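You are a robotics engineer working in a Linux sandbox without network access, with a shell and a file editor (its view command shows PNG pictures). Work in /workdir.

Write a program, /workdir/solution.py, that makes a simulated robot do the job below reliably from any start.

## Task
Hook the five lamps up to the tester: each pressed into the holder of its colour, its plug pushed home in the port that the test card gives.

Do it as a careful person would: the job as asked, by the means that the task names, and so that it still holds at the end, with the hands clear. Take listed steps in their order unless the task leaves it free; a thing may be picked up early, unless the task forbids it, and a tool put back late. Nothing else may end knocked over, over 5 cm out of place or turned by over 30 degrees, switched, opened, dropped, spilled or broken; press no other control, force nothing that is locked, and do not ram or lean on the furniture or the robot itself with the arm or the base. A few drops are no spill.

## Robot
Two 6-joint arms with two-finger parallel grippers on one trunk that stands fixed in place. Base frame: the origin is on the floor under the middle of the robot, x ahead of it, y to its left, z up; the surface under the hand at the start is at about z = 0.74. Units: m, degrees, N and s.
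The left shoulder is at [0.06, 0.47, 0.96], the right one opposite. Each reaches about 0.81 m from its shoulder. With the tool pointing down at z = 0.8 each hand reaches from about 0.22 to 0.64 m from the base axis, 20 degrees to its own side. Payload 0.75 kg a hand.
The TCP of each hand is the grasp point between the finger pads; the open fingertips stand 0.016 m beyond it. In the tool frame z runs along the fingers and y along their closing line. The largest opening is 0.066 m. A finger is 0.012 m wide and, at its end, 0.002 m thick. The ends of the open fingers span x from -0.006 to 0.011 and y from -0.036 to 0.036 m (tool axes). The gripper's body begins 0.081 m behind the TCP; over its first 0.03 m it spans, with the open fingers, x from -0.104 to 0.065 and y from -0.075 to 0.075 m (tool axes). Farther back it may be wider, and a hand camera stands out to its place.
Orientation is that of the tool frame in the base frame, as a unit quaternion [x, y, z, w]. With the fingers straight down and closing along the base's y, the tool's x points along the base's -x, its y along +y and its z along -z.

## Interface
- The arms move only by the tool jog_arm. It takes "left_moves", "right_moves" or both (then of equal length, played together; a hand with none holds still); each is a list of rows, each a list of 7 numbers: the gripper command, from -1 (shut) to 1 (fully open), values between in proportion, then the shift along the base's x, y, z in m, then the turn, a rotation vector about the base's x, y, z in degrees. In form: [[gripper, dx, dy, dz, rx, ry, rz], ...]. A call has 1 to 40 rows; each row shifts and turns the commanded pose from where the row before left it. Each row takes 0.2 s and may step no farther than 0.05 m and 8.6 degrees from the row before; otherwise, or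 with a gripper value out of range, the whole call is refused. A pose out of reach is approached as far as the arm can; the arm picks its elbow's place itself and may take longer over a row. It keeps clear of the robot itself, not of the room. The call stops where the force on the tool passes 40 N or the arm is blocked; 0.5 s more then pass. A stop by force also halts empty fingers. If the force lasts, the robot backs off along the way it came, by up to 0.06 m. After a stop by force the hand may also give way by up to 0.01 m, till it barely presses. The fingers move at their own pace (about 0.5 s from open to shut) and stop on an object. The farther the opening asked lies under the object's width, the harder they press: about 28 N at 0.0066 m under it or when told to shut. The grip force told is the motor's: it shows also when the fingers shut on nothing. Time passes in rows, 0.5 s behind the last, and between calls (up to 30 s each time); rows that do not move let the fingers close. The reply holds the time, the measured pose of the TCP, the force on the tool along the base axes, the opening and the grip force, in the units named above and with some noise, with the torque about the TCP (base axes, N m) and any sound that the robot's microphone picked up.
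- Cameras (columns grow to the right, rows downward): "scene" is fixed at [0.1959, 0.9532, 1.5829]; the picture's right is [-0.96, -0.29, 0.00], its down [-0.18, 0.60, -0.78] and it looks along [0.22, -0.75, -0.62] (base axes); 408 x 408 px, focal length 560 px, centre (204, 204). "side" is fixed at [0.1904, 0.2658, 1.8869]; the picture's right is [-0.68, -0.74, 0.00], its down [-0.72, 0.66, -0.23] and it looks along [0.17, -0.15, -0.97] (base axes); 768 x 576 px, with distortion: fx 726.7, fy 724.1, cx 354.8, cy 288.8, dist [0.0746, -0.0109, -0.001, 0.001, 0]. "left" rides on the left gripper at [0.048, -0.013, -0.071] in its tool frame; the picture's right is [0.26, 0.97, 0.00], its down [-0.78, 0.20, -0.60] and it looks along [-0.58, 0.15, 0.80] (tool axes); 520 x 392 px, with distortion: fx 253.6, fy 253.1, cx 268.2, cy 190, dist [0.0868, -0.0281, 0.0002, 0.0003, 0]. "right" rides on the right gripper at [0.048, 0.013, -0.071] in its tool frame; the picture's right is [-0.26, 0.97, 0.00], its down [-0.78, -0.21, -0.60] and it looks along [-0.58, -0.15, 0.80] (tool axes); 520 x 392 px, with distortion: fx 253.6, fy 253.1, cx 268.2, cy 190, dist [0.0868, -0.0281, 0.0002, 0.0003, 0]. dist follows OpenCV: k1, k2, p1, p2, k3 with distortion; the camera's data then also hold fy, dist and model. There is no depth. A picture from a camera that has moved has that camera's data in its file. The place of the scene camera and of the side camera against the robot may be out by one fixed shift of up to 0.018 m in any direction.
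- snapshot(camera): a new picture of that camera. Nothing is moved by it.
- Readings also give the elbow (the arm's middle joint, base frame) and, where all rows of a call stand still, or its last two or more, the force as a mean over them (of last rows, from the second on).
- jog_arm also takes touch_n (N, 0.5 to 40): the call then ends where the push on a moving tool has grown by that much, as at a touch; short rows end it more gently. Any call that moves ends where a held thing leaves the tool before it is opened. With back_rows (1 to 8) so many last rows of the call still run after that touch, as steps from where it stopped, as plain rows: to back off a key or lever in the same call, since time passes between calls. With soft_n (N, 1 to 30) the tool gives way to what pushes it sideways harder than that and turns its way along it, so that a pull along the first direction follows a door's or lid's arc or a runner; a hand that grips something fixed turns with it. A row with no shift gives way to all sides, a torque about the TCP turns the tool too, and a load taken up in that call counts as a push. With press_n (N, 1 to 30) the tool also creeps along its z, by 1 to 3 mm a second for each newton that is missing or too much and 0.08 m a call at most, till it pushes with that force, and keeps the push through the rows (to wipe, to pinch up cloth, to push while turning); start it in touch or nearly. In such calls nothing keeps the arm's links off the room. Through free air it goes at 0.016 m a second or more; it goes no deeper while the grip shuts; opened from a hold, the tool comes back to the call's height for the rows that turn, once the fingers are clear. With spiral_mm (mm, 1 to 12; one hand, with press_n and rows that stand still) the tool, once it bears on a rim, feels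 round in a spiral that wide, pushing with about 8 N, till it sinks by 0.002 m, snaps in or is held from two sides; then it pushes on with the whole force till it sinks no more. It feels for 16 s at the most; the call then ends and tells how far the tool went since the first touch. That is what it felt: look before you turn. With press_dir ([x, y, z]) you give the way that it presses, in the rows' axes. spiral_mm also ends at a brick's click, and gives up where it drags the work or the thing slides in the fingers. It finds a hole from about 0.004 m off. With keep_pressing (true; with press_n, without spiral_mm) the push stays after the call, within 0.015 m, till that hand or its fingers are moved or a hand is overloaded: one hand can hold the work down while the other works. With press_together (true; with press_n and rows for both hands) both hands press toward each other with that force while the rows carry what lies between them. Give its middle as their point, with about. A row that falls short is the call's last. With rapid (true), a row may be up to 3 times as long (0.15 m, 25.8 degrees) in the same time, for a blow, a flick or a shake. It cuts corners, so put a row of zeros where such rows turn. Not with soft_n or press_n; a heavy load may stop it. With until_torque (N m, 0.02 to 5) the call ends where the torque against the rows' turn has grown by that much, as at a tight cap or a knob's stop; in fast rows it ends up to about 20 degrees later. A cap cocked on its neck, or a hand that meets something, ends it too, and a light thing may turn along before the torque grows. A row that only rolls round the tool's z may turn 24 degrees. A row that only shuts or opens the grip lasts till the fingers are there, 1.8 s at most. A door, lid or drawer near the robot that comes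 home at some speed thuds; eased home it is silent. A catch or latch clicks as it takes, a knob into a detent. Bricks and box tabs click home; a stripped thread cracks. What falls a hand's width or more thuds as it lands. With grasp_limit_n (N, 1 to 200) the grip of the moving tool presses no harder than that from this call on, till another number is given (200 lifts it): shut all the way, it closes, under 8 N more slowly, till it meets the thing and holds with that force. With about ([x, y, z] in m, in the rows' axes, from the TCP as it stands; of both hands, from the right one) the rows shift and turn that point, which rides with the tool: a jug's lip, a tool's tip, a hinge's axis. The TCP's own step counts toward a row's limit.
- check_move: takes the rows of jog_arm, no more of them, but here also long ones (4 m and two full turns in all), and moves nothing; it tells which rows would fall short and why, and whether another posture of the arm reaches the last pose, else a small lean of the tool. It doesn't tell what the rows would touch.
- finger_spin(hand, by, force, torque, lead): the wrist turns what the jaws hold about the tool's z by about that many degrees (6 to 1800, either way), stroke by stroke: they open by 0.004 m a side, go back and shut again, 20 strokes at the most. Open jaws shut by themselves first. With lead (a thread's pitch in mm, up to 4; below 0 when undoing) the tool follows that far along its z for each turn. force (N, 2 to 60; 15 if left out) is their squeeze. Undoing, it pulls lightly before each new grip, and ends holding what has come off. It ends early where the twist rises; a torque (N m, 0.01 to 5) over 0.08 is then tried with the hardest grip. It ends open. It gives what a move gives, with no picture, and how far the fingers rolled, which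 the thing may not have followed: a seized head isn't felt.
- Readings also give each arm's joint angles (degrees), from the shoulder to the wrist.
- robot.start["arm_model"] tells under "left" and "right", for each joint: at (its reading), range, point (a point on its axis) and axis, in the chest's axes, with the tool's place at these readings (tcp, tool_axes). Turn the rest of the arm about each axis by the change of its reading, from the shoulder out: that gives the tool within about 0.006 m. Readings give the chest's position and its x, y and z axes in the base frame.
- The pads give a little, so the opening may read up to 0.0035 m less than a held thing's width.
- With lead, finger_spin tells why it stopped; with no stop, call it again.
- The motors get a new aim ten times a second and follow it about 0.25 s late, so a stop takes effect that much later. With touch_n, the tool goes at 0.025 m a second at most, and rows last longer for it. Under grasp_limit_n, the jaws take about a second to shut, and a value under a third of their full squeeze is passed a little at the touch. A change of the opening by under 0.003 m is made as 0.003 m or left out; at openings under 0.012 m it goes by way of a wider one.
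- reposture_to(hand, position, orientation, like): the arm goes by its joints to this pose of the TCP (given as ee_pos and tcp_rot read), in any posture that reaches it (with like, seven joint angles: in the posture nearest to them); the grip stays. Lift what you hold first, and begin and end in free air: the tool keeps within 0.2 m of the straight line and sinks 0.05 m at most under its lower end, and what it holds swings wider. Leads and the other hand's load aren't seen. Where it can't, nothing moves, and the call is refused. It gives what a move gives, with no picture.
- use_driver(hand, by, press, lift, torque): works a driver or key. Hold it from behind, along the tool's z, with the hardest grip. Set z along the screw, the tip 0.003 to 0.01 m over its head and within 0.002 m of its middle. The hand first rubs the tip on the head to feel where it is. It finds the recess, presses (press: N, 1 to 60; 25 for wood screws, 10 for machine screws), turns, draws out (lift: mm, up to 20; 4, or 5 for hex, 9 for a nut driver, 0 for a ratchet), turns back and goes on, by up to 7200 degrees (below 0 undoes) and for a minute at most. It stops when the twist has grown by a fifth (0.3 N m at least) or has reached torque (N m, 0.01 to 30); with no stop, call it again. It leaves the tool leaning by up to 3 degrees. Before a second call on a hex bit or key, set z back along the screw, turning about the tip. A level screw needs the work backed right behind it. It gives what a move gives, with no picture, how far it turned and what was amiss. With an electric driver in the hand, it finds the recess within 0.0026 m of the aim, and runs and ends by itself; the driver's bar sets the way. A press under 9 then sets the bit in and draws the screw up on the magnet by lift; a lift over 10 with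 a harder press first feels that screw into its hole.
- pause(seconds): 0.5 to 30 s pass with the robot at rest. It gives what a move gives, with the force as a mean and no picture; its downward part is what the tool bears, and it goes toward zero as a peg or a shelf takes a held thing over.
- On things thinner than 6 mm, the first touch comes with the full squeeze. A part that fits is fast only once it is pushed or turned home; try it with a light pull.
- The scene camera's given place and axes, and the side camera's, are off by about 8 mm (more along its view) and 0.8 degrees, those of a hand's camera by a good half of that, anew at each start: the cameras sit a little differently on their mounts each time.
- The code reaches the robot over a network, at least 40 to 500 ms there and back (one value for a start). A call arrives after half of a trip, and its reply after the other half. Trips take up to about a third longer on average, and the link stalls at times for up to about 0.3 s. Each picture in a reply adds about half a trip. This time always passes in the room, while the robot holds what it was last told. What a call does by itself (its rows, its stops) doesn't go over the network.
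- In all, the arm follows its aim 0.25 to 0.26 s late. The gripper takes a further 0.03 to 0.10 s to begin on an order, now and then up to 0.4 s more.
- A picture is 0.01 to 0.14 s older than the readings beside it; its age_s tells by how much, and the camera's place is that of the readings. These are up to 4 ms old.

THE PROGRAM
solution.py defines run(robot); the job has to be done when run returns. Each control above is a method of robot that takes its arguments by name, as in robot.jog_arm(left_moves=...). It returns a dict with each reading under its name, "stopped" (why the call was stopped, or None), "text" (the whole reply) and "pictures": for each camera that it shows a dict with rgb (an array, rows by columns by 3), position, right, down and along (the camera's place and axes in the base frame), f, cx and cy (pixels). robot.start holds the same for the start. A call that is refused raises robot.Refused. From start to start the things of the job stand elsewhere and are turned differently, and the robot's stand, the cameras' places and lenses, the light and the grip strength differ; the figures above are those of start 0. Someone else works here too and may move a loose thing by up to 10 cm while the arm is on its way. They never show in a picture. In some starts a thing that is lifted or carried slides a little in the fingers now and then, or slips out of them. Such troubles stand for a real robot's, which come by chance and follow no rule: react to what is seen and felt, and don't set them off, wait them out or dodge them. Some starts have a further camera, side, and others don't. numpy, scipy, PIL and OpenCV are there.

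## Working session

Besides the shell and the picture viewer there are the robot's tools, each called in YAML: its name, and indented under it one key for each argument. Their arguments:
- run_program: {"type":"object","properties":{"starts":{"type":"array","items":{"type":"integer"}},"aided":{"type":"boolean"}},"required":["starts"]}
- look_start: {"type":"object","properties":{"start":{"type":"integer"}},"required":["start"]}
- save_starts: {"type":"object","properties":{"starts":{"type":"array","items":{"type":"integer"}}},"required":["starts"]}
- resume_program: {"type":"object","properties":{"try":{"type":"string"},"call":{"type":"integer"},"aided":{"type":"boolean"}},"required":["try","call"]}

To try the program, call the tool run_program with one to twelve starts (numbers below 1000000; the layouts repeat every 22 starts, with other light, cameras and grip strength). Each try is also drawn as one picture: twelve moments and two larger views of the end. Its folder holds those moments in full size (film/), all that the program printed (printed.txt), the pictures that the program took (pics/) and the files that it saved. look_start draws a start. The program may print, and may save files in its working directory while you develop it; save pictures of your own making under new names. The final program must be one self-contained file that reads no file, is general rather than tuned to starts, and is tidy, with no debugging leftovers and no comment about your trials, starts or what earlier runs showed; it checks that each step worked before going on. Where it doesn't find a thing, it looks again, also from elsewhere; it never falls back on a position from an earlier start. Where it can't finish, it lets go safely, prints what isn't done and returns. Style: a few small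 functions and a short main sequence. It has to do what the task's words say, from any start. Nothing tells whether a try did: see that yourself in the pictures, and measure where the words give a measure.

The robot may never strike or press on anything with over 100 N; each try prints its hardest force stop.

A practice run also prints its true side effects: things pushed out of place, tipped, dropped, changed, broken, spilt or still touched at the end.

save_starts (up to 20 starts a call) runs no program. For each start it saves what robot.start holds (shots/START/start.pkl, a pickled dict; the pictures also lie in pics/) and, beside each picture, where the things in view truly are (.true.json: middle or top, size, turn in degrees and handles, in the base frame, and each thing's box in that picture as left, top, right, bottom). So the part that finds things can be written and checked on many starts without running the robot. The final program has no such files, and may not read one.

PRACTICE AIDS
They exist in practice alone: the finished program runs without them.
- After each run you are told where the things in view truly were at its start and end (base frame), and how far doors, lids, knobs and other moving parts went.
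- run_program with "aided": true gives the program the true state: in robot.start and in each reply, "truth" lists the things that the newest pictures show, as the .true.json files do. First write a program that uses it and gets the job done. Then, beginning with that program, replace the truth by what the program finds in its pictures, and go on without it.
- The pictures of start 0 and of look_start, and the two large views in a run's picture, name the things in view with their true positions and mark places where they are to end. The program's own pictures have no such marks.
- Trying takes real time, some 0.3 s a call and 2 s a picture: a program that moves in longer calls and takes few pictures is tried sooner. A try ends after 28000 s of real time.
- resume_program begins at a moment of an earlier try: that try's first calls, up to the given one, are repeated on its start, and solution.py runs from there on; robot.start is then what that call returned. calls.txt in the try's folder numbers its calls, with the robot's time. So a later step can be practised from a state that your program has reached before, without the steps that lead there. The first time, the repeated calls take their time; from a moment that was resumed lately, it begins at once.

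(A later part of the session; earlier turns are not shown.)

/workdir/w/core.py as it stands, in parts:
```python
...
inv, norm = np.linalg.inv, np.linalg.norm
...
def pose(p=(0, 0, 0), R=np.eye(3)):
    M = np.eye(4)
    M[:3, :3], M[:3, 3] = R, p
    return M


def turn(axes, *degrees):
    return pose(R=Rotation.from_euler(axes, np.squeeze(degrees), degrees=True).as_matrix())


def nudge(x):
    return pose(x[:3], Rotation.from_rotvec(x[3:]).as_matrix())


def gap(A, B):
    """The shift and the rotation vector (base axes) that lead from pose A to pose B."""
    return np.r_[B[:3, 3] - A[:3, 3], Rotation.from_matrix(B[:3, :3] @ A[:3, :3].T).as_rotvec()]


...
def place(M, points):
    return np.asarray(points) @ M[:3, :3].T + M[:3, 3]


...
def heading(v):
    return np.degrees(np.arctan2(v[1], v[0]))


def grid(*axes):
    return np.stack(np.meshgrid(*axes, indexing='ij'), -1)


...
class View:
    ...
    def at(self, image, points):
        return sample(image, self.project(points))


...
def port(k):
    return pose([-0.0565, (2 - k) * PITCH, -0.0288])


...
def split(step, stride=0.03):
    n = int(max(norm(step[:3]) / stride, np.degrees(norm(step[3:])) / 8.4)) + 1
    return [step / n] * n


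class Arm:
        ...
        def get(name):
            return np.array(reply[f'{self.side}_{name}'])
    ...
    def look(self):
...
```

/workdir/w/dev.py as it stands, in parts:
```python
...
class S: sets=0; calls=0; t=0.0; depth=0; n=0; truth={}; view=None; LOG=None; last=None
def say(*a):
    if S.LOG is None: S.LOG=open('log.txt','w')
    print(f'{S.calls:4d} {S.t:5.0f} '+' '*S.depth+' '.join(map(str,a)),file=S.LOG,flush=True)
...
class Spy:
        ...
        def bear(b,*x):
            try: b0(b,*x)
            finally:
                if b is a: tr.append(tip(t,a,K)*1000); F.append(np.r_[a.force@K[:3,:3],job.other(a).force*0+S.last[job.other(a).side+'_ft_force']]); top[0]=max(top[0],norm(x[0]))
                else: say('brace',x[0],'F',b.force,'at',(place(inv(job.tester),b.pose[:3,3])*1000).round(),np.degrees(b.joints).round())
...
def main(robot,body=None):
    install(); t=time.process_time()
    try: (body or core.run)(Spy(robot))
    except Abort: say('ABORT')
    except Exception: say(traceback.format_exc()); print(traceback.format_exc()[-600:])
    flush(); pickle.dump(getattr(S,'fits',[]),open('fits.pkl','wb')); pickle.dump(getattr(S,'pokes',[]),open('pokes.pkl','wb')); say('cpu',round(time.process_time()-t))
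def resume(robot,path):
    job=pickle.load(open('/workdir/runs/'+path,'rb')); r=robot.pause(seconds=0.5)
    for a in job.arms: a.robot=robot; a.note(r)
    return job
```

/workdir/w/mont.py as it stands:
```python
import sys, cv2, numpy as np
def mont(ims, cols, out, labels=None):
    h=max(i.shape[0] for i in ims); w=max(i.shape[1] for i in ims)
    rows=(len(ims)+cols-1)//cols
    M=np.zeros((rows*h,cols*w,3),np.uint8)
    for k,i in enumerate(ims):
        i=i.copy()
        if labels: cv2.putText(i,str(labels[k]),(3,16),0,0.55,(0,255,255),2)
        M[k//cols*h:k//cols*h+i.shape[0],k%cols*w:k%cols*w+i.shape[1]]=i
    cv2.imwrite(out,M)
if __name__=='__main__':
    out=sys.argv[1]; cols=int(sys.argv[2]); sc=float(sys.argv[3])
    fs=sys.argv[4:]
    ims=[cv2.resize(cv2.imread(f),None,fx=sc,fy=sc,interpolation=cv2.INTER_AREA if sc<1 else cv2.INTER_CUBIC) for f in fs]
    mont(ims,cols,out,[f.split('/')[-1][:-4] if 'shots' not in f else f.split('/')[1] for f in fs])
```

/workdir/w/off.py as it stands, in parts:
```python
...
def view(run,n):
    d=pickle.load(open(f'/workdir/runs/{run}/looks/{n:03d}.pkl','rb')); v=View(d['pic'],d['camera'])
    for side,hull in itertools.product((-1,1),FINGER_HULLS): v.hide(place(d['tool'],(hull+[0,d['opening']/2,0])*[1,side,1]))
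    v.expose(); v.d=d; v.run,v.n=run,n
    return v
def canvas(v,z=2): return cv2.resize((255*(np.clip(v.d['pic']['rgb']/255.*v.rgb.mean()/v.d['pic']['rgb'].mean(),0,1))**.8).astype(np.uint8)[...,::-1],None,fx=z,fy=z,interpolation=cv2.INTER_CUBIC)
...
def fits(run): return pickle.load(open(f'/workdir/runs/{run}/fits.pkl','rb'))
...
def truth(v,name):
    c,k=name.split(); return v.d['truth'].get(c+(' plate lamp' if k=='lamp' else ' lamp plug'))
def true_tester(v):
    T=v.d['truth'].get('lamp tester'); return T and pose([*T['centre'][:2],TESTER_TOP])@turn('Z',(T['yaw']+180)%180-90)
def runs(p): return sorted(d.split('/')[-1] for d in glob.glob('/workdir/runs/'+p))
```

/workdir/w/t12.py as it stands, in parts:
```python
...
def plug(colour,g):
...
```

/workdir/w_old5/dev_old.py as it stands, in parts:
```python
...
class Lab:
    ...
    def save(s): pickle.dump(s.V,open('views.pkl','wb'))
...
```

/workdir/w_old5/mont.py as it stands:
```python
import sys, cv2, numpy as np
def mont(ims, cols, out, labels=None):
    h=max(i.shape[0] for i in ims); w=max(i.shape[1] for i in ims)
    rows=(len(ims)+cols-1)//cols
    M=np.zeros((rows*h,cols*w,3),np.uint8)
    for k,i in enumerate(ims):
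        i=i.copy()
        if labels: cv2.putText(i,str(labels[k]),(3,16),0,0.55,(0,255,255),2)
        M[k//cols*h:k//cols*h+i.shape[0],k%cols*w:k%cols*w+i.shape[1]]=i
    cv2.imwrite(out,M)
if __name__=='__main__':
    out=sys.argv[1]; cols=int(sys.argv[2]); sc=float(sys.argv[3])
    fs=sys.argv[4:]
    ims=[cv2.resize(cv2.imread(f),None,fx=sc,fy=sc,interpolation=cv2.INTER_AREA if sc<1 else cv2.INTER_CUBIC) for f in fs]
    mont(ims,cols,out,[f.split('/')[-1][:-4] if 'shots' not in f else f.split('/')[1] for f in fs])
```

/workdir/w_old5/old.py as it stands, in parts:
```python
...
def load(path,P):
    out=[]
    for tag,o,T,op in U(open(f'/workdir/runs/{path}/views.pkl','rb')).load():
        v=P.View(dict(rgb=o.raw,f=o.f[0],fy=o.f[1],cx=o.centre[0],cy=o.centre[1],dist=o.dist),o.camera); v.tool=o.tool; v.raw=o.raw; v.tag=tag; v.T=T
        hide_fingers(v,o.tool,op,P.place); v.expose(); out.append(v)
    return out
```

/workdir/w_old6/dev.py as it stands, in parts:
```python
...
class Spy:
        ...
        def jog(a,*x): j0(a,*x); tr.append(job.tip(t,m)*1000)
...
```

View /workdir/w/m2.png

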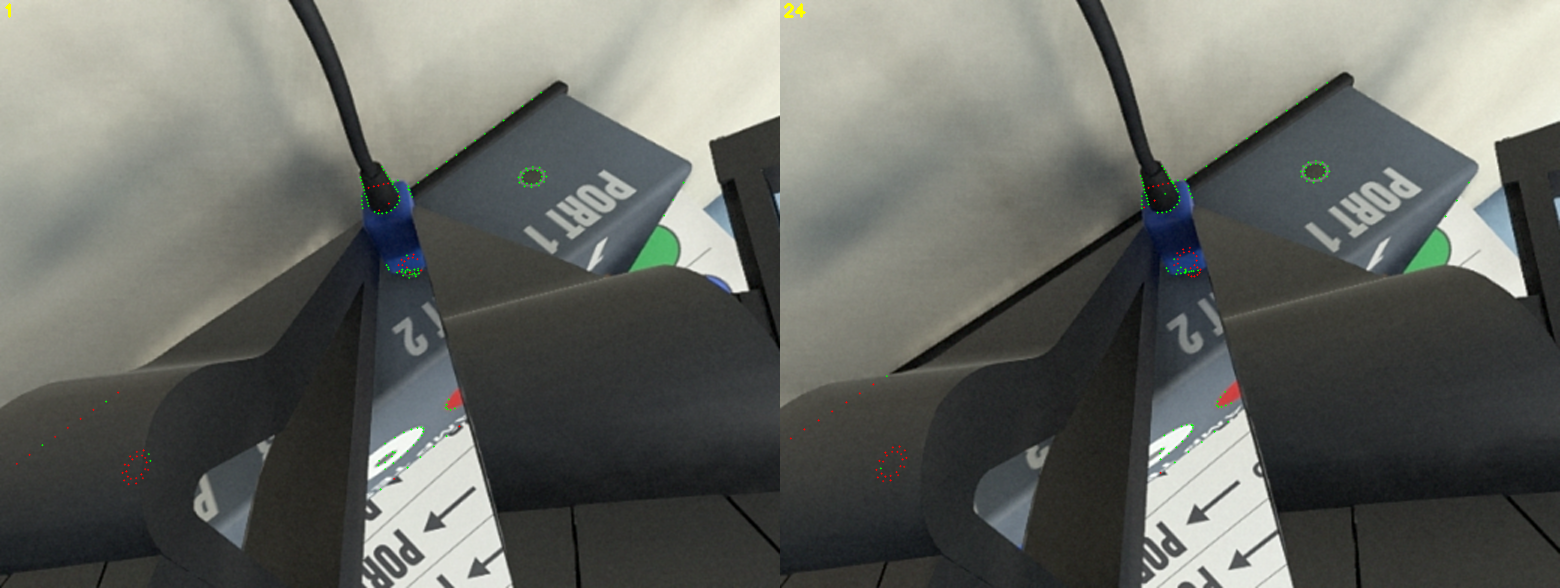

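```bash
cd /workdir; cat > w/t47.py <<'E'
from off import *
for run in runs('030*')+runs('029*')+runs('028*'):
    try: P=pickle.load(open(f'/workdir/runs/{run}/pokes.pkl','rb'))
    except: continue
    F=fits(run); calls={}
    for l in open(f'/workdir/runs/{run}/log.txt'):
        m=re.match(r' *(\d+) +\d+ +#(\d+) look (\w+)',l)
        if m: calls[int(m[2])]=(int(m[1]),m[3])
    for c,name,side,tr,r,snap,q,Fo in P:
        if 'plug' not in name or len(tr)<5: continue
        n=max(k for k,(cc,s) in calls.items() if cc<c and s==side)
        T=[f[4] for f in F if f[0]==n and f[1]=='tester' and f[4] is not None][-1]; Q=max([f for f in F if f[0]==n and f[1]==name and f[4] is not None],key=lambda f:f[5])[4]
        R=(inv(T)@Q)[:3,:3]; v=view(run,n); tool=(inv(T)@v.d['tool'])
        H=inv(Q)@v.d['tool']
        print(run[-7:],c,name[:3],side[0],'SNAP' if snap else 'FAIL',f'{4.5+2.5*(len(tr)-4):.0f}N','roll %.0f'%np.degrees(np.arctan2(R[2,1],R[1,1])),'yaw %.1f'%heading(R[:,0]),'el %.1f'%np.degrees(np.arcsin(R[2,0])),'tcp',(H[:3,3]*1000).round(1),'tilt %.0f'%np.degrees(np.arcsin(H[0,2])), 'open',v.d['opening'],'adv %.1f'%(tr[-2][0]-tr[1][0]))
E
cd w; python3 t47.py
```

```text
_start1 136 whi r FAIL 20N roll 0 yaw 0.2 el -0.0 tcp [-15.9  -0.   12.1] tilt 25 open 0.0109 adv 14.9
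_start1 182 whi r SNAP 17N roll 0 yaw -0.1 el -0.2 tcp [-17.    0.1  12.5] tilt 31 open 0.0109 adv 5.9
_start1 296 gre r SNAP 10N roll -10 yaw 0.2 el -0.1 tcp [-7.7  0.1 11.7] tilt 26 open 0.0109 adv 4.8
_start1 361 blu r SNAP 14N roll 0 yaw 0.3 el -1.5 tcp [-16.1  -0.   15.6] tilt 26 open 0.0109 adv 6.3
_start1 445 red r SNAP 12N roll 10 yaw 0.8 el -1.3 tcp [-16.2  -0.2  16.2] tilt 32 open 0.0109 adv 6.2
_start1 539 ora r FAIL 27N roll 0 yaw 0.8 el 1.1 tcp [-18.1   0.   13.9] tilt 25 open 0.0109 adv 18.0
_start1 574 ora r FAIL 27N roll 0 yaw 0.1 el -0.7 tcp [-17.6  -0.1  13.8] tilt 31 open 0.0109 adv 14.2
start10 130 whi r SNAP 12N roll -10 yaw 0.0 el -0.3 tcp [-22.1   0.2  17. ] tilt 24 open 0.0109 adv 7.9
start10 220 gre r SNAP 12N roll 1 yaw 1.1 el 0.6 tcp [-11.3   0.3  14.3] tilt 15 open 0.0109 adv 5.7
start10 284 blu r SNAP 20N roll 0 yaw 0.5 el -0.3 tcp [-15.3   0.1  16.4] tilt 24 open 0.0109 adv 7.0
start15 116 red l SNAP 7N roll 10 yaw 0.5 el -0.5 tcp [-21.2   0.1  16.2] tilt 30 open 0.0109 adv 3.5
start15 181 ora l SNAP 10N roll -10 yaw 0.1 el 0.1 tcp [-17.2   0.2  15.6] tilt 20 open 0.0109 adv 5.4
start15 294 whi r FAIL 14N roll -0 yaw -0.2 el 0.0 tcp [-14.6  -0.2  14.2] tilt 26 open 0.0109 adv 17.6
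start15 455 whi r FAIL 20N roll -0 yaw -1.1 el 0.2 tcp [-13.    0.   16.5] tilt 24 open 0.0109 adv 19.1
start15 512 whi r SNAP 17N roll -0 yaw -1.0 el 0.6 tcp [-14.4   0.   15.2] tilt 26 open 0.0109 adv 9.0
start15 576 gre l FAIL 20N roll -21 yaw -0.9 el 0.3 tcp [-15.7   0.2  16. ] tilt 17 open 0.0109 adv 2.0
start15 602 gre l SNAP 12N roll -19 yaw 0.4 el 0.3 tcp [-16.8   0.2  16.2] tilt 24 open 0.0109 adv 6.1
start15 672 blu r FAIL 17N roll 10 yaw 0.1 el 0.2 tcp [-22.8  -0.2  14.9] tilt 29 open 0.0109 adv 1.0
start19 104 ora l SNAP 14N roll -11 yaw -0.3 el -0.9 tcp [-18.5  -0.3  16.4] tilt 30 open 0.011 adv 5.9
_start3 80 blu r FAIL 17N roll 30 yaw -0.2 el 0.6 tcp [-18.8   0.   16.3] tilt 25 open 0.0109 adv 4.6
_start5 138 ora l SNAP 12N roll 0 yaw 0.8 el 0.3 tcp [-18.3  -0.3  16.2] tilt 22 open 0.011 adv 6.8
_start5 218 whi r SNAP 12N roll 0 yaw -0.0 el -0.7 tcp [-18.    0.3  16.6] tilt 24 open 0.011 adv 6.6
_start5 294 gre l FAIL 14N roll -10 yaw 0.0 el -0.7 tcp [-23.1  -0.2  20. ] tilt 26 open 0.011 adv 4.1
start10 130 whi r FAIL 14N roll -10 yaw -0.1 el -0.3 tcp [-18.5   0.1  14.2] tilt 30 open 0.0109 adv 12.9
start10 178 whi r FAIL 17N roll -10 yaw -0.1 el -0.5 tcp [-18.3  -0.1  13.9] tilt 31 open 0.0109 adv 13.8
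```

```bash
cd /workdir
cat > solution.py <<'E'
import sys; sys.path.insert(0,'/workdir/w')
import dev
from dev import *
def body(robot):
    job=dev.resume(robot,'030_start3/state_43.pkl'); L,a=job.arms; a.grip=L.grip=-1.0
    K=turn('Z',-17); x,y,z=K[:3,:3].T; a.push=4.5*x; p0=a.pose.copy(); a.snapped=False
    def tell(s,look=False):
        g=gap(p0,a.pose); t=''
        if look:
            a.look(); P,T=S.truth['blue lamp plug'],S.truth['lamp tester']; t=f"plug {P['centre']} {P['yaw']} {P['tilt']} T {T['centre']} {T['yaw']} {S.last['text'][:100]} {S.last.get('heard')}"
        say('TELL',s,'hand',(g[:3]@K[:3,:3]*1000).round(1),np.degrees(g[3:]@K[:3,:3]).round(1),'F',(a.force@K[:3,:3]).round(),a.snapped,t)
    aimed=0
    while norm(a.push)<16 and not a.snapped:
        gone=max(gap(p0,a.pose)[:3]@x-aimed,0); aimed+=gone
        a.bear(a.push+2.5*x,gone*x)
    tell('17')
    a.jog([0.003*y/2]*2+[-0.003*y/2]*4+[0.003*y/2]*2); tell('wiggle')
    a.jog([0.003*y/2]*2+[-0.003*y/2]*4+[0.003*y/2]*2); tell('wiggle',True)
    axis=a.pose[:3,3]+0.016*(turn('Z',-17)@turn('X',30))[:3,2]*-1
    for k in range(6):
        if a.snapped: break
        R=pose(axis)@nudge(np.r_[0,0,0,-np.radians(5)*x])@pose(-axis)
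        a.jog([gap(a.pose,R@a.pose)/2]*2); tell(f'roll {25-5*k}')
    tell('end',True)
def run(robot): dev.main(robot,body)
E
```

```text
(no output)
```

resume_program:
  try: "030_start3"
  call: 71
  aided: true

```text
start 3: the program ran to its end; ended at 185 s after 10 calls; force stops 0; side effects: tester is still touched; lamp blue plug is still touched; picture: runs/032_start3/film.png
truly, at the start (base frame, m): orange lamp lead middle [0.401, 0.196, 0.747]; orange plate lamp middle [0.527, 0.258, 0.774], turned -85.0 degrees; orange lamp plug middle [0.374, 0.044, 0.746], turned -87.0 degrees; red lamp lead middle [0.394, -0.197, 0.747]; red plate lamp middle [0.542, -0.242, 0.774], turned -98.0 degrees; red lamp plug middle [0.339, -0.068, 0.746], turned -105.0 degrees; white lamp lead middle [0.353, 0.346, 0.747]; white plate lamp middle [0.518, 0.367, 0.774], turned -85.0 degrees; white lamp plug middle [0.246, 0.254, 0.746], turned 67.0 degrees; blue lamp lead middle [0.371, -0.267, 0.747]; blue plate lamp middle [0.535, -0.297, 0.774], turned -98.0 degrees; blue lamp plug middle [0.27, -0.169, 0.746], turned 115.0 degrees; green lamp lead middle [0.372, 0.275, 0.747]; green plate lamp middle [0.522, 0.313, 0.774], turned -85.0 degrees; green lamp plug middle [0.31, 0.149, 0.746], turned -78.0 degrees; lamp tester middle [0.521, -0.002, 0.768], turned -107.0 degrees
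truly, at the end (base frame, m): orange lamp lead middle [0.401, 0.196, 0.747]; orange plate lamp middle [0.527, 0.258, 0.774], turned -85.0 degrees; red lamp lead middle [0.394, -0.197, 0.747]; red plate lamp middle [0.542, -0.244, 0.774], turned -100.0 degrees; red lamp plug middle [0.339, -0.068, 0.746], turned -92.0 degrees; white lamp lead middle [0.353, 0.346, 0.747]; white plate lamp middle [0.518, 0.367, 0.774], turned -85.0 degrees; white lamp plug middle [0.246, 0.254, 0.746], turned 67.0 degrees; blue lamp lead middle [0.404, 0.008, 0.767]; blue plate lamp middle [0.506, -0.048, 0.807], turned -86.0 degrees; blue lamp plug middle [0.469, 0.065, 0.765], turned -113.0 degrees; green lamp lead middle [0.372, 0.275, 0.747]; green plate lamp middle [0.522, 0.313, 0.774], turned -85.0 degrees; green lamp plug middle [0.31, 0.149, 0.746], turned -78.0 degrees; lamp tester middle [0.521, -0.002, 0.768], turned -107.0 degrees; test card middle [0.75, -0.013, 0.873], turned -91.0 degrees
```

```bash
cd /workdir; grep -E "TELL|>|!!" runs/032_start3/log.txt | cut -c11-260
```

```text
 TELL 17 hand [ 2.7 -0.1 -1. ] [-1.1 -1.7  1. ] F [-18. -20.   5.] False 
 TELL wiggle hand [ 5.1  0.3 -1.5] [-1.  -2.2  1.1] F [-16. -11.   4.] False 
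    > heard: snap
 TELL wiggle hand [ 5.6  0.5 -1.7] [-1.2 -2.4  1. ] F [-16.  -9.   4.] True plug [0.469, 0.065, 0.765] -113.0 93 T [0.521, -0.002, 0.768] -107.0 taken None
 TELL end hand [ 5.7  0.4 -1.9] [-1.2 -2.3  1. ] F [-16.  -9.   4.] True plug [0.469, 0.065, 0.765] -113.0 93 T [0.521, -0.002, 0.768] -107.0 taken None
```

```bash
cd /workdir
cat > w/t48.py <<'E'
from off import *
PORT=dict(orange=2,red=0,white=4,blue=1,green=3)
for run in runs('030*'):
    P=pickle.load(open(f'/workdir/runs/{run}/pokes.pkl','rb'))
    F=fits(run); calls={}; k=0
    for l in open(f'/workdir/runs/{run}/log.txt'):
        m=re.match(r' *(\d+) +\d+ +#(\d+) look (\w+)',l)
        if m: calls[int(m[2])]=(int(m[1]),m[3])
    for c,name,side,tr,r,snap,q,Fo in P:
        if 'plug' not in name: continue
        if 'start19' in run and 'white' in name:
            k+=1
            if k%5!=1: continue
        n=max(k for k,(cc,s) in calls.items() if cc<c and s==side)
        t=[f for f in F if f[0]==n and f[1]=='tester' and f[4] is not None][-1]; T=t[4]; p=max([f for f in F if f[0]==n and f[1]==name and f[4] is not None],key=lambda f:f[5]); Q=p[4]
        v=view(run,n); TT=true_tester(v); tp=truth(v,name); K=port(PORT[name.split()[0]])
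        est=place(inv(T@K),place(Q,-0.013*X))*1000
        tru=place(inv(TT@K),tp['centre'])*1000 if tp and TT is not None else est*np.nan
        print(run[-7:],c,n,name[:3],side[0],'SNAP' if snap else 'in  ' if len(tr)>4 else 'miss',f'{t[5]:.2f} {p[5]:.2f}','est',est.round(1),'err',(est-tru).round(1),'t0',tr[0].round(1),'t1',tr[1].round(1))
E
cd w; python3 t48.py
```

```text
_start1 136 35 whi r in   0.72 0.83 est [-27.5  -0.9  17. ] err [ 0.9 -0.6  0.2] t0 [-3.2  0.4  0.2] t1 [4.5 1.3 0.3]
_start1 150 39 whi r miss 0.70 0.87 est [-27.6   1.7  15.8] err [-0.2 -0.   0. ] t0 [-2.2 -0.3  1.2] t1 [3.3 1.4 0.8]
_start1 182 42 whi r SNAP 0.79 0.81 est [-29.8  -1.6  16.9] err [0.1 0.3 0.1] t0 [-2.8 -1.7 -0.5] t1 [4.6 1.6 0.2]
_start1 296 62 gre r SNAP 0.69 0.83 est [-27.2   0.6  17.2] err [0.8 0.3 0.4] t0 [-1.3  1.1  1.5] t1 [ 5.4  0.7 -0.2]
_start1 361 74 blu r SNAP 0.55 0.80 est [-29.6  -0.3  16.5] err [0.3 1.3 0.7] t0 [-1.5 -0.5  1.2] t1 [4.5 1.5 0.5]
_start1 418 88 red r miss 0.49 0.78 est [-27.3   0.7  18. ] err [0.7 1.1 0.2] t0 [-3.  -0.7  1.1] t1 [3.9 1.9 0.7]
_start1 445 91 red r SNAP 0.48 0.82 est [-29.9   0.2  16.9] err [0.1 0.2 0.1] t0 [-1.5  0.1  0.1] t1 [4.7 1.6 0.5]
_start1 539 107 ora r in   0.44 0.73 est [-28.1  -1.3  14.8] err [ 0.3 -0.2 -2. ] t0 [-2.8  0.2  0.2] t1 [ 5.1  0.6 -0. ]
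_start1 574 112 ora r in   0.43 0.74 est [-27.6   0.8  17.3] err [-0.6  0.9 -1.5] t0 [-2.1  0.9  0.8] t1 [ 4.6  1.5 -0.6]
start10 130 29 whi r SNAP 0.67 0.80 est [-30.4   0.1  16.2] err [ 1.7 -1.1 -0.6] t0 [-1.  -0.2  1.1] t1 [6.4 1.6 0.4]
start10 220 47 gre r SNAP 0.74 0.79 est [-30.2   0.3  16.4] err [ 0.8 -0.3 -0.4] t0 [-1.9  0.1  0.9] t1 [5.9 1.6 0.5]
start10 284 59 blu r SNAP 0.51 0.84 est [-30.1   0.7  16.2] err [ 0.9  0.6 -0.6] t0 [-2.   0.3 -0.2] t1 [ 4.8  2.1 -0. ]
start15 116 27 red l SNAP 0.82 0.78 est [-26.8  -0.8  17.5] err [0.3 0.1 0.7] t0 [-1.6  0.3  0.3] t1 [ 5.6 -0.4 -0.2]
start15 181 39 ora l SNAP 0.79 0.84 est [-27.1   0.1  17.2] err [-0.3  0.3  1.4] t0 [-2.8  0.7  0.1] t1 [ 4.6 -0.2  0.3]
start15 294 61 whi r in   0.59 0.78 est [-24.4  -1.6  17.1] err [-0.1  0.8  0.3] t0 [-2.3  0.2  0.3] t1 [ 5.2 -1.5 -0.4]
start15 310 66 whi r miss 0.54 0.76 est [-26.3   0.8  17.3] err [-0.2 -0.6  0.5] t0 [-1.  -0.1  0.8] t1 [ 4.  -1.2 -0.4]
start15 324 69 whi r miss 0.58 0.76 est [-26.3   0.1  16.1] err [-0.1 -0.3  0.3] t0 [-2.4 -1.9 -0.2] t1 [ 4.  -1.9 -1.2]
start15 337 72 whi r miss 0.49 0.73 est [-27.9   1.   17.8] err [ 0.2 -3.5 -0. ] t0 [-1.1  0.6  0.5] t1 [ 0.7  2.2 -2.6]
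start15 351 75 whi r miss 0.54 0.80 est [-26.9  -0.4  16.9] err [ 0.3 -0.9  0.1] t0 [-1.7 -0.1  2.3] t1 [1.3 1.9 0.2]
start15 387 82 whi r miss 0.59 0.80 est [-28.1   0.2  16.9] err [ 0.  -0.3  1.1] t0 [-2.6 -0.1  0.9] t1 [ 1.5  2.4 -0.7]
start15 403 85 whi r miss 0.60 0.83 est [-27.4  -0.4  15.7] err [-0.2 -0.8  0.9] t0 [-2.2  2.1 -0.8] t1 [ 1.4  3.7 -1.7]
start15 415 88 whi r miss 0.60 0.82 est [-25.3  -1.8  17.6] err [ 0.9 -0.3  0.8] t0 [-1.8 -1.7  0.3] t1 [ 4.  -1.6  0.6]
start15 428 91 whi r miss 0.57 0.84 est [-27.1  -1.8  16.4] err [ 0.1 -1.2  0.6] t0 [-1.8  2.1 -0.4] t1 [ 1.4  3.7 -1.1]
start15 455 94 whi r in   0.59 0.80 est [-27.8   0.4  16.9] err [ 0.4 -0.1  1.1] t0 [-1.7 -0.4  1.3] t1 [ 4.5 -1.6  0. ]
start15 486 102 whi r miss 0.56 0.77 est [-28.2   3.   17.2] err [-1.1 -1.6 -0.6] t0 [-2.8 -0.   0.9] t1 [ 0.9  2.2 -1.4]
start15 512 105 whi r SNAP 0.59 0.77 est [-26.5  -1.1  16.1] err [-1.   0.4  0.3] t0 [-2.   0.6  0.7] t1 [ 4.5 -1.6 -0.3]
start15 576 117 gre l in   0.50 0.80 est [-26.1   0.3  19.2] err [ 1.5 -3.9 -0.6] t0 [-1.9  0.2  1.4] t1 [ 5.8 -0.4  0.5]
start15 602 121 gre l SNAP 0.54 0.81 est [-27.1  -1.   16.1] err [ 0.9 -1.8  0.3] t0 [-2.1  0.1  0.3] t1 [ 5.  -0.3  0. ]
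start15 672 133 blu r in   0.42 0.79 est [-31.3   0.5  15.2] err [ 2.9 -0.9 -6.6] t0 [-1.4 -0.5  0.9] t1 [5.9 0.4 0.1]
start19 104 21 ora l SNAP 0.81 0.76 est [-28.9   0.3  16.7] err [-0.4 -0.1  0.9] t0 [-1.7 -0.1  0.2] t1 [ 4.8 -0.6  0.2]
start19 172 36 whi r miss 0.64 0.87 est [-27.8  -0.8  16.9] err [-1.3 -1.4  0.1] t0 [-1.6 -0.4  0.8] t1 [ 3.4 -0.4  0.5]
start19 259 55 whi r miss 0.69 0.87 est [-29.6  -0.3  17.4] err [-1.3  0.4  0.6] t0 [-2.  -0.5 -0.1] t1 [ 3.8 -0.3  0.6]
start19 349 74 whi r miss 0.66 0.86 est [-28.9   0.1  17.2] err [-0.5 -0.1  0.4] t0 [-2.2  0.   1.4] t1 [ 3.3 -0.4  0.3]
start19 436 93 whi r miss 0.68 0.84 est [-28.5  -1.2  17.3] err [-0.4  0.5  0.5] t0 [-2.3 -0.3 -0. ] t1 [3.  0.  0.1]
start19 523 112 whi r miss 0.66 0.83 est [-28.3  -0.4  17. ] err [-0.   0.3  1.2] t0 [-1.6 -0.6 -0. ] t1 [2.7 0.  0.3]
start19 614 131 whi r miss 0.64 0.87 est [-28.4   0.2  16.6] err [-0.1  0.9  0.8] t0 [-1.4 -0.5  0.6] t1 [3.3 0.2 0.1]
start19 700 150 whi r miss 0.63 0.82 est [-27.6  -0.5  16.8] err [-0.4  0.   1. ] t0 [-2.  -1.   0.4] t1 [ 3.4 -0.1  0.5]
_start3 80 18 blu r in   0.63 0.80 est [-29.    0.4  16.1] err [0.3 0.4 0.3] t0 [-1.5  0.2  1.3] t1 [4.6 0.7 1. ]
_start5 138 40 ora l SNAP 0.85 0.76 est [-27.3  -0.8  16.8] err [ 1.6  0.1 -1. ] t0 [-2.3  0.8  0.6] t1 [ 5.4  0.5 -0.2]
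_start5 218 55 whi r SNAP 0.72 0.84 est [-27.6  -0.6  17.3] err [ 0.4 -1.3  0.5] t0 [-2.3  0.1 -0.4] t1 [4.3 0.  0.3]
_start5 268 67 gre l miss 0.56 0.77 est [-27.   -1.2  17.4] err [ 1.8  1.  -0.4] t0 [-1.3 -0.6  1. ] t1 [ 2.2 -2.4 -0.9]
_start5 294 70 gre l in   0.43 0.77 est [-26.9  -0.2  18.8] err [ 2.4 -4.  -1. ] t0 [-2.  -0.7  1.1] t1 [ 5.2 -1.  -0.4]
```

```bash
cd /workdir; cat > w/t49.py <<'E'
import sys,cv2; sys.path.insert(0,'/workdir/w')
from mont import mont
L=[a.split(':') for a in sys.argv[3:]]; sc=float(sys.argv[1])/2
mont([cv2.resize(cv2.imread(f'/workdir/runs/{r}/looks/{int(n):03d}.jpg'),None,fx=sc,fy=sc,interpolation=cv2.INTER_AREA) for r,n in L],int(sys.argv[2]),'/workdir/w/m2.png',[r[-7:]+':'+n for r,n in L])
E
python3 w/t49.py 1.5 2 030_start1:107 030_start15:117 030_start15:133 030_start5:70
```

```text
(no output)
```

View /workdir/w/m2.png

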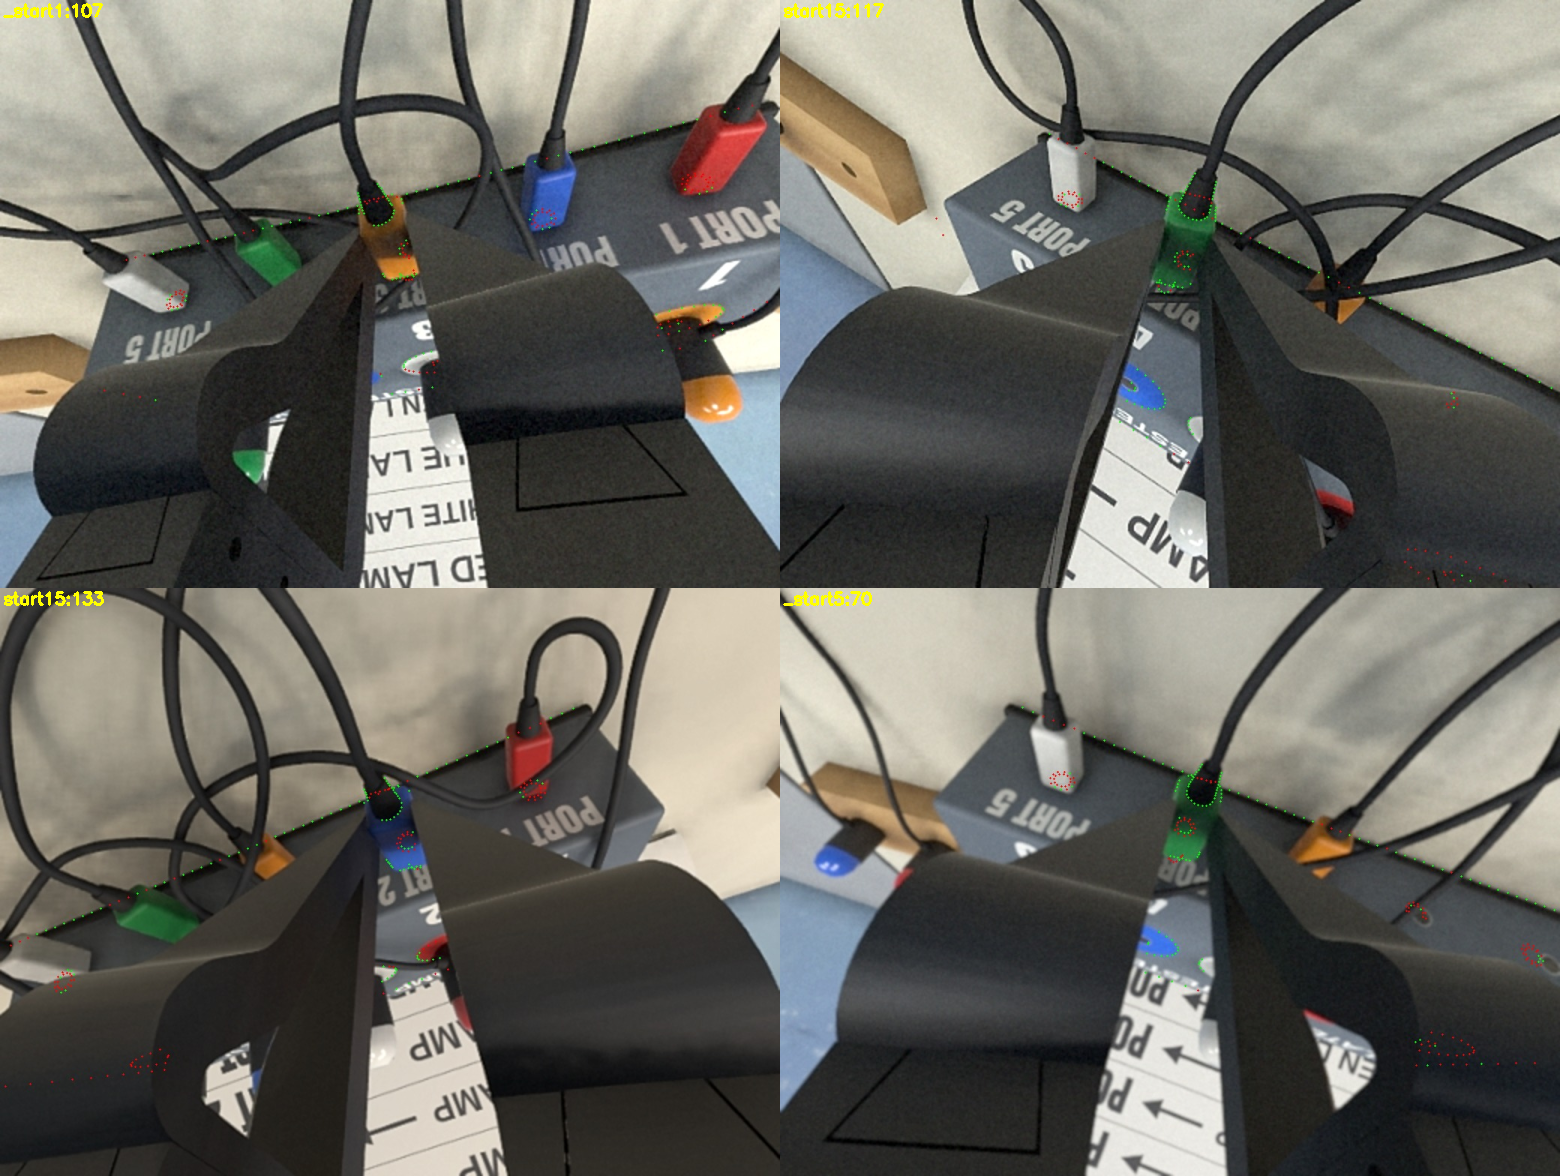

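```bash
cd /workdir
cat > w/t50.py <<'E'
from off import *
fr=[];tp=[]
ys=np.arange(0.14,-0.14,-0.0002)
Pf=grid(np.arange(0.004,-0.06,-0.0002),ys,[-0.0554])[:,:,0][...,[2,1,0]]
Pt=grid(np.arange(0.06,-0.06,-0.0002),ys,[0])[:,:,0]
for run in runs('030*'):
    for n,nm,g,sg,M,s in fits(run):
        if nm!='tester' or M is None or s<0.72: continue
        v=view(run,n); eye=place(inv(M),v.eye)
        if eye[0]<-0.11 and eye[2]<0.085 and len(fr)<70:
            P=place(M,Pf); w=v.at(v.free,P)*(norm(P-v.eye,axis=2)<0.135); fr.append(np.where(w>.9,v.at(v.rgb.mean(2),P),np.nan).astype(np.float16))
        if 0.06<eye[2]<0.15 and len(tp)<40:
            P=place(M,Pt); w=v.at(v.free,P)*(norm(P-v.eye,axis=2)<0.19); tp.append(np.where(w>.9,v.at(v.rgb.mean(2),P),np.nan).astype(np.float16))
print(len(fr),len(tp))
A=np.nan_to_num(np.nanmedian(np.array(fr,np.float32),0)); B=np.nan_to_num(np.nanmedian(np.array(tp,np.float32),0))
np.save('/workdir/w/front.npy',A); np.save('/workdir/w/top.npy',B)
cv2.imwrite('/workdir/w/m2.png',np.clip(np.vstack([B*1.2,A*1.8]),0,255).astype(np.uint8))
E
cd w; python3 t50.py 2>&1 | grep -v -i warn
```

```text
  A=np.nan_to_num(np.nanmedian(np.array(fr,np.float32),0)); B=np.nan_to_num(np.nanmedian(np.array(tp,np.float32),0))
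20 40
```

View /workdir/w/m2.png

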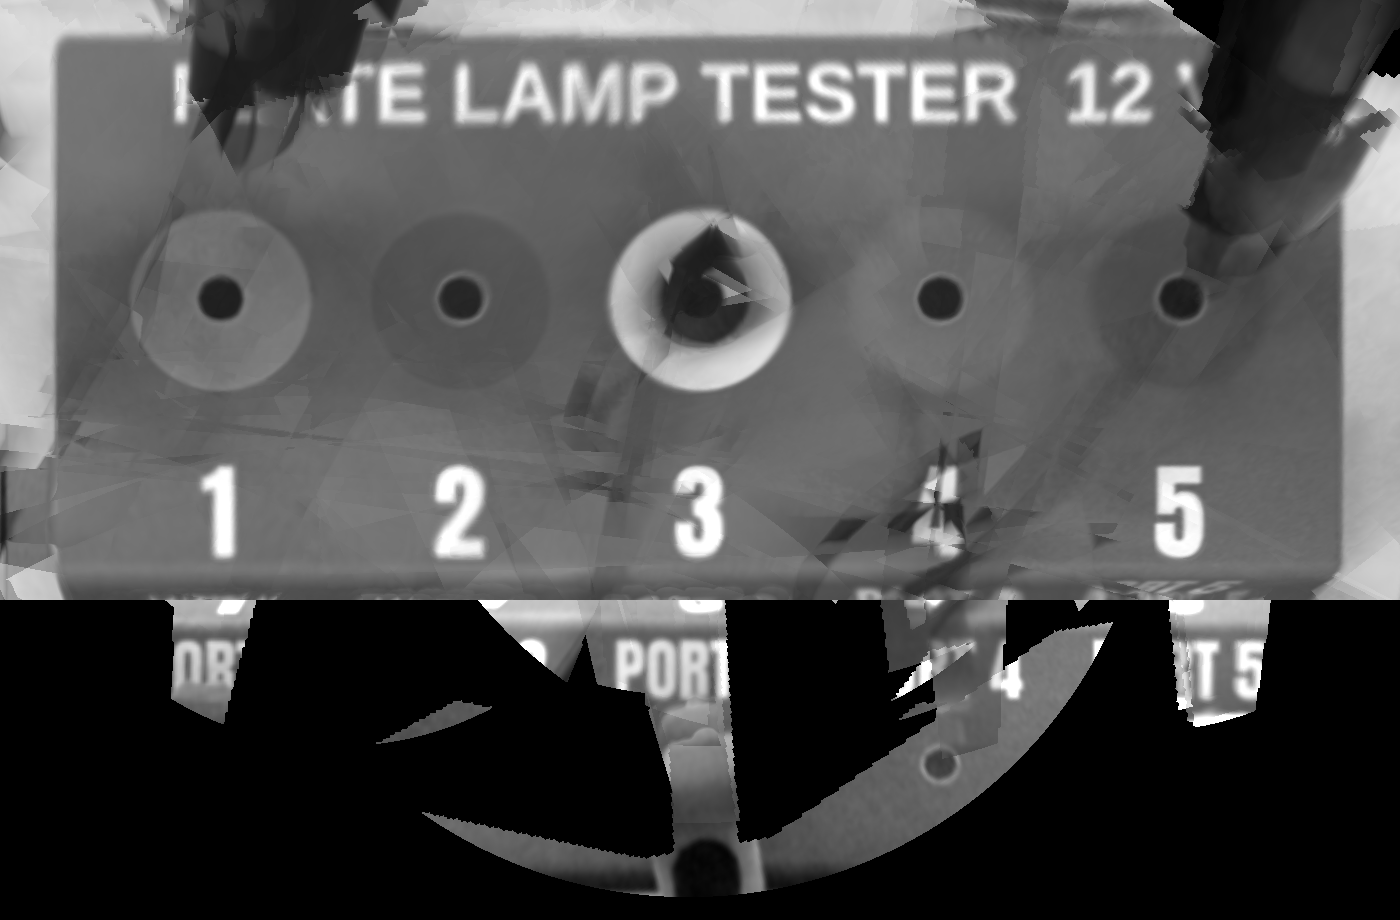

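```bash
cd /workdir; cat > w/t50.py <<'E'
from off import *
import warnings; warnings.simplefilter('ignore')
fr=[]
ys=np.arange(0.14,-0.14,-0.0002)
Pf=grid(np.arange(0.004,-0.06,-0.0002),ys,[-0.0554])[:,:,0][...,[2,1,0]]
for run in runs('030*')+runs('028*')+runs('029*'):
    for n,nm,g,sg,M,s in fits(run):
        if nm!='tester' or M is None or s<0.66: continue
        v=view(run,n); eye=place(inv(M),v.eye)
        if eye[0]<-0.10 and eye[2]<0.12 and len(fr)<170:
            P=place(M,Pf); d=norm(P-v.eye,axis=2); res=d*d/(-0.0554-eye[0]); w=v.at(v.free,P)*(res<0.42)
            im=v.at(v.rgb.mean(2),P); 
            if (w>.9).sum()>5000: fr.append(np.where(w>.9,im*70/np.median(im[w>.9]),np.nan).astype(np.float16))
print(len(fr))
A=np.vstack([np.nan_to_num(np.nanpercentile(np.array([f[i:i+40] for f in fr],np.float32),60,axis=0)) for i in range(0,320,40)])
np.save('/workdir/w/front.npy',A)
cv2.imwrite('/workdir/w/m2.png',np.clip(A*1.6,0,255).astype(np.uint8))
E
cd w; time python3 t50.py
```

```text
104
real	0m26.951s
user	0m26.618s
sys	0m0.653s
```

View /workdir/w/m2.png

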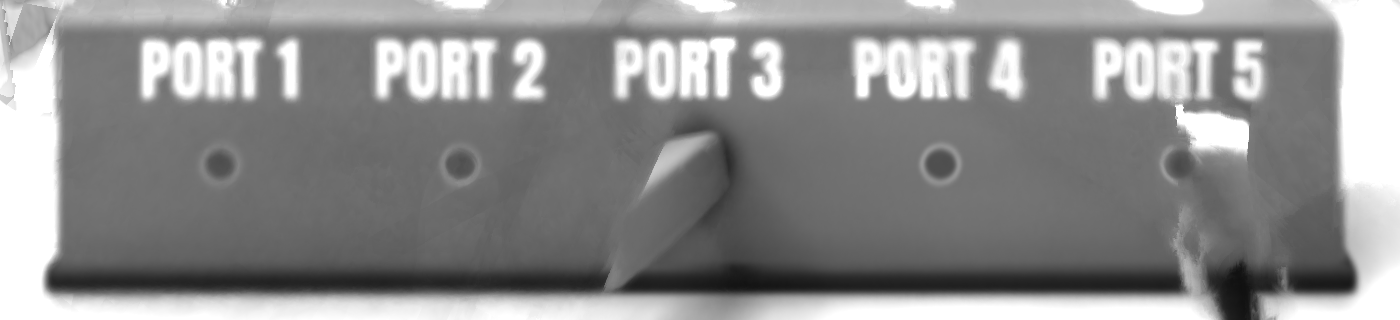

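```bash
cd /workdir; cat > w/t51.py <<'E'
from off import *
A=np.load('front.npy'); B=np.load('top.npy'); ys=np.arange(140,-140,-0.2); zs=np.arange(4,-60,-0.2); xs=np.arange(60,-60,-0.2)
def cross(p,c,l): i=np.where(np.diff(np.sign(p-l))!=0)[0]; return np.round(c[i]+(c[i+1]-c[i])*(l-p[i])/(p[i+1]-p[i]),1)
for k in range(5):
    c=(2-k)*48; m=abs(ys-c)<22
    print(k,'front y',cross(A[50:90].mean(0)[m],ys[m]-c,112),'z',cross(A[25:115][:,abs(ys-c-6)<9].mean(1),zs[25:115],105))
    m=abs(ys-c)<9; print('   top y',cross(B[475:550].mean(0)[m],ys[m]-c,125),'x',cross(B[440:580][:,abs(ys-c)<2.5].mean(1),xs[440:580],140))
print('ends',cross(A[80:220].mean(0)[:90],ys[:90],115),cross(A[80:220].mean(0)[-90:],ys[-90:],115))
ims=[];seen=set()
for run,ns in (('030_start15',(133,117,11,12,13,14,17,18)),):
    for n in ns:
        v=view(run,n); key=(v.d['side'],round(v.d['opening'],2))
        if key in seen: continue
        seen.add(key); im=canvas(v,1); im[v.free==0]=(im[v.free==0]*.6+np.array([0,0,90])).astype(np.uint8); ims.append(im); print(n,key)
mont(ims,3,'/workdir/w/m2.png')
E
cd w; python3 t51.py
```

```text
0 front y [ 15.9  -2.9  -4.2  -7.1 -12.4 -15.6] z [ -3.8 -15.4]
   top y [ 2.1 -3.1] x [-33.4 -51.3]
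1 front y [ 16.9  -1.9  -3.2  -6.1 -11.1 -16.3] z [ -3.9 -15.4]
   top y [ 5.  -4.5] x [-33.1 -51.5]
2 front y [ 17.   11.6  11.1  -1.6  -2.8  -5.8 -10.7 -16.3] z [ -3.8 -15.2]
   top y [ 5.  -4.5] x [-33.2 -51.3]
3 front y [ 17.2  -1.8  -2.6  -5.7 -10.4 -16.2] z [ -3.9 -15.4]
   top y [ 2.9  2.  -0.  -2.4] x [-34.7 -38.1 -46.1 -48.7]
4 front y [ 17.3  -1.9  -3.4  -6.1 -10.9 -16.3] z [ -4.  -15.6]
   top y [ 4.9 -4.4] x [-33.2 -36.7 -38.1 -42.9 -44.3 -51.4]
ends [128.4] [-128.]
133 ('right', 0.01)
117 ('left', 0.01)
11 ('left', 0.07)
12 ('right', 0.05)
14 ('right', 0.02)
18 ('right', 0.07)
```

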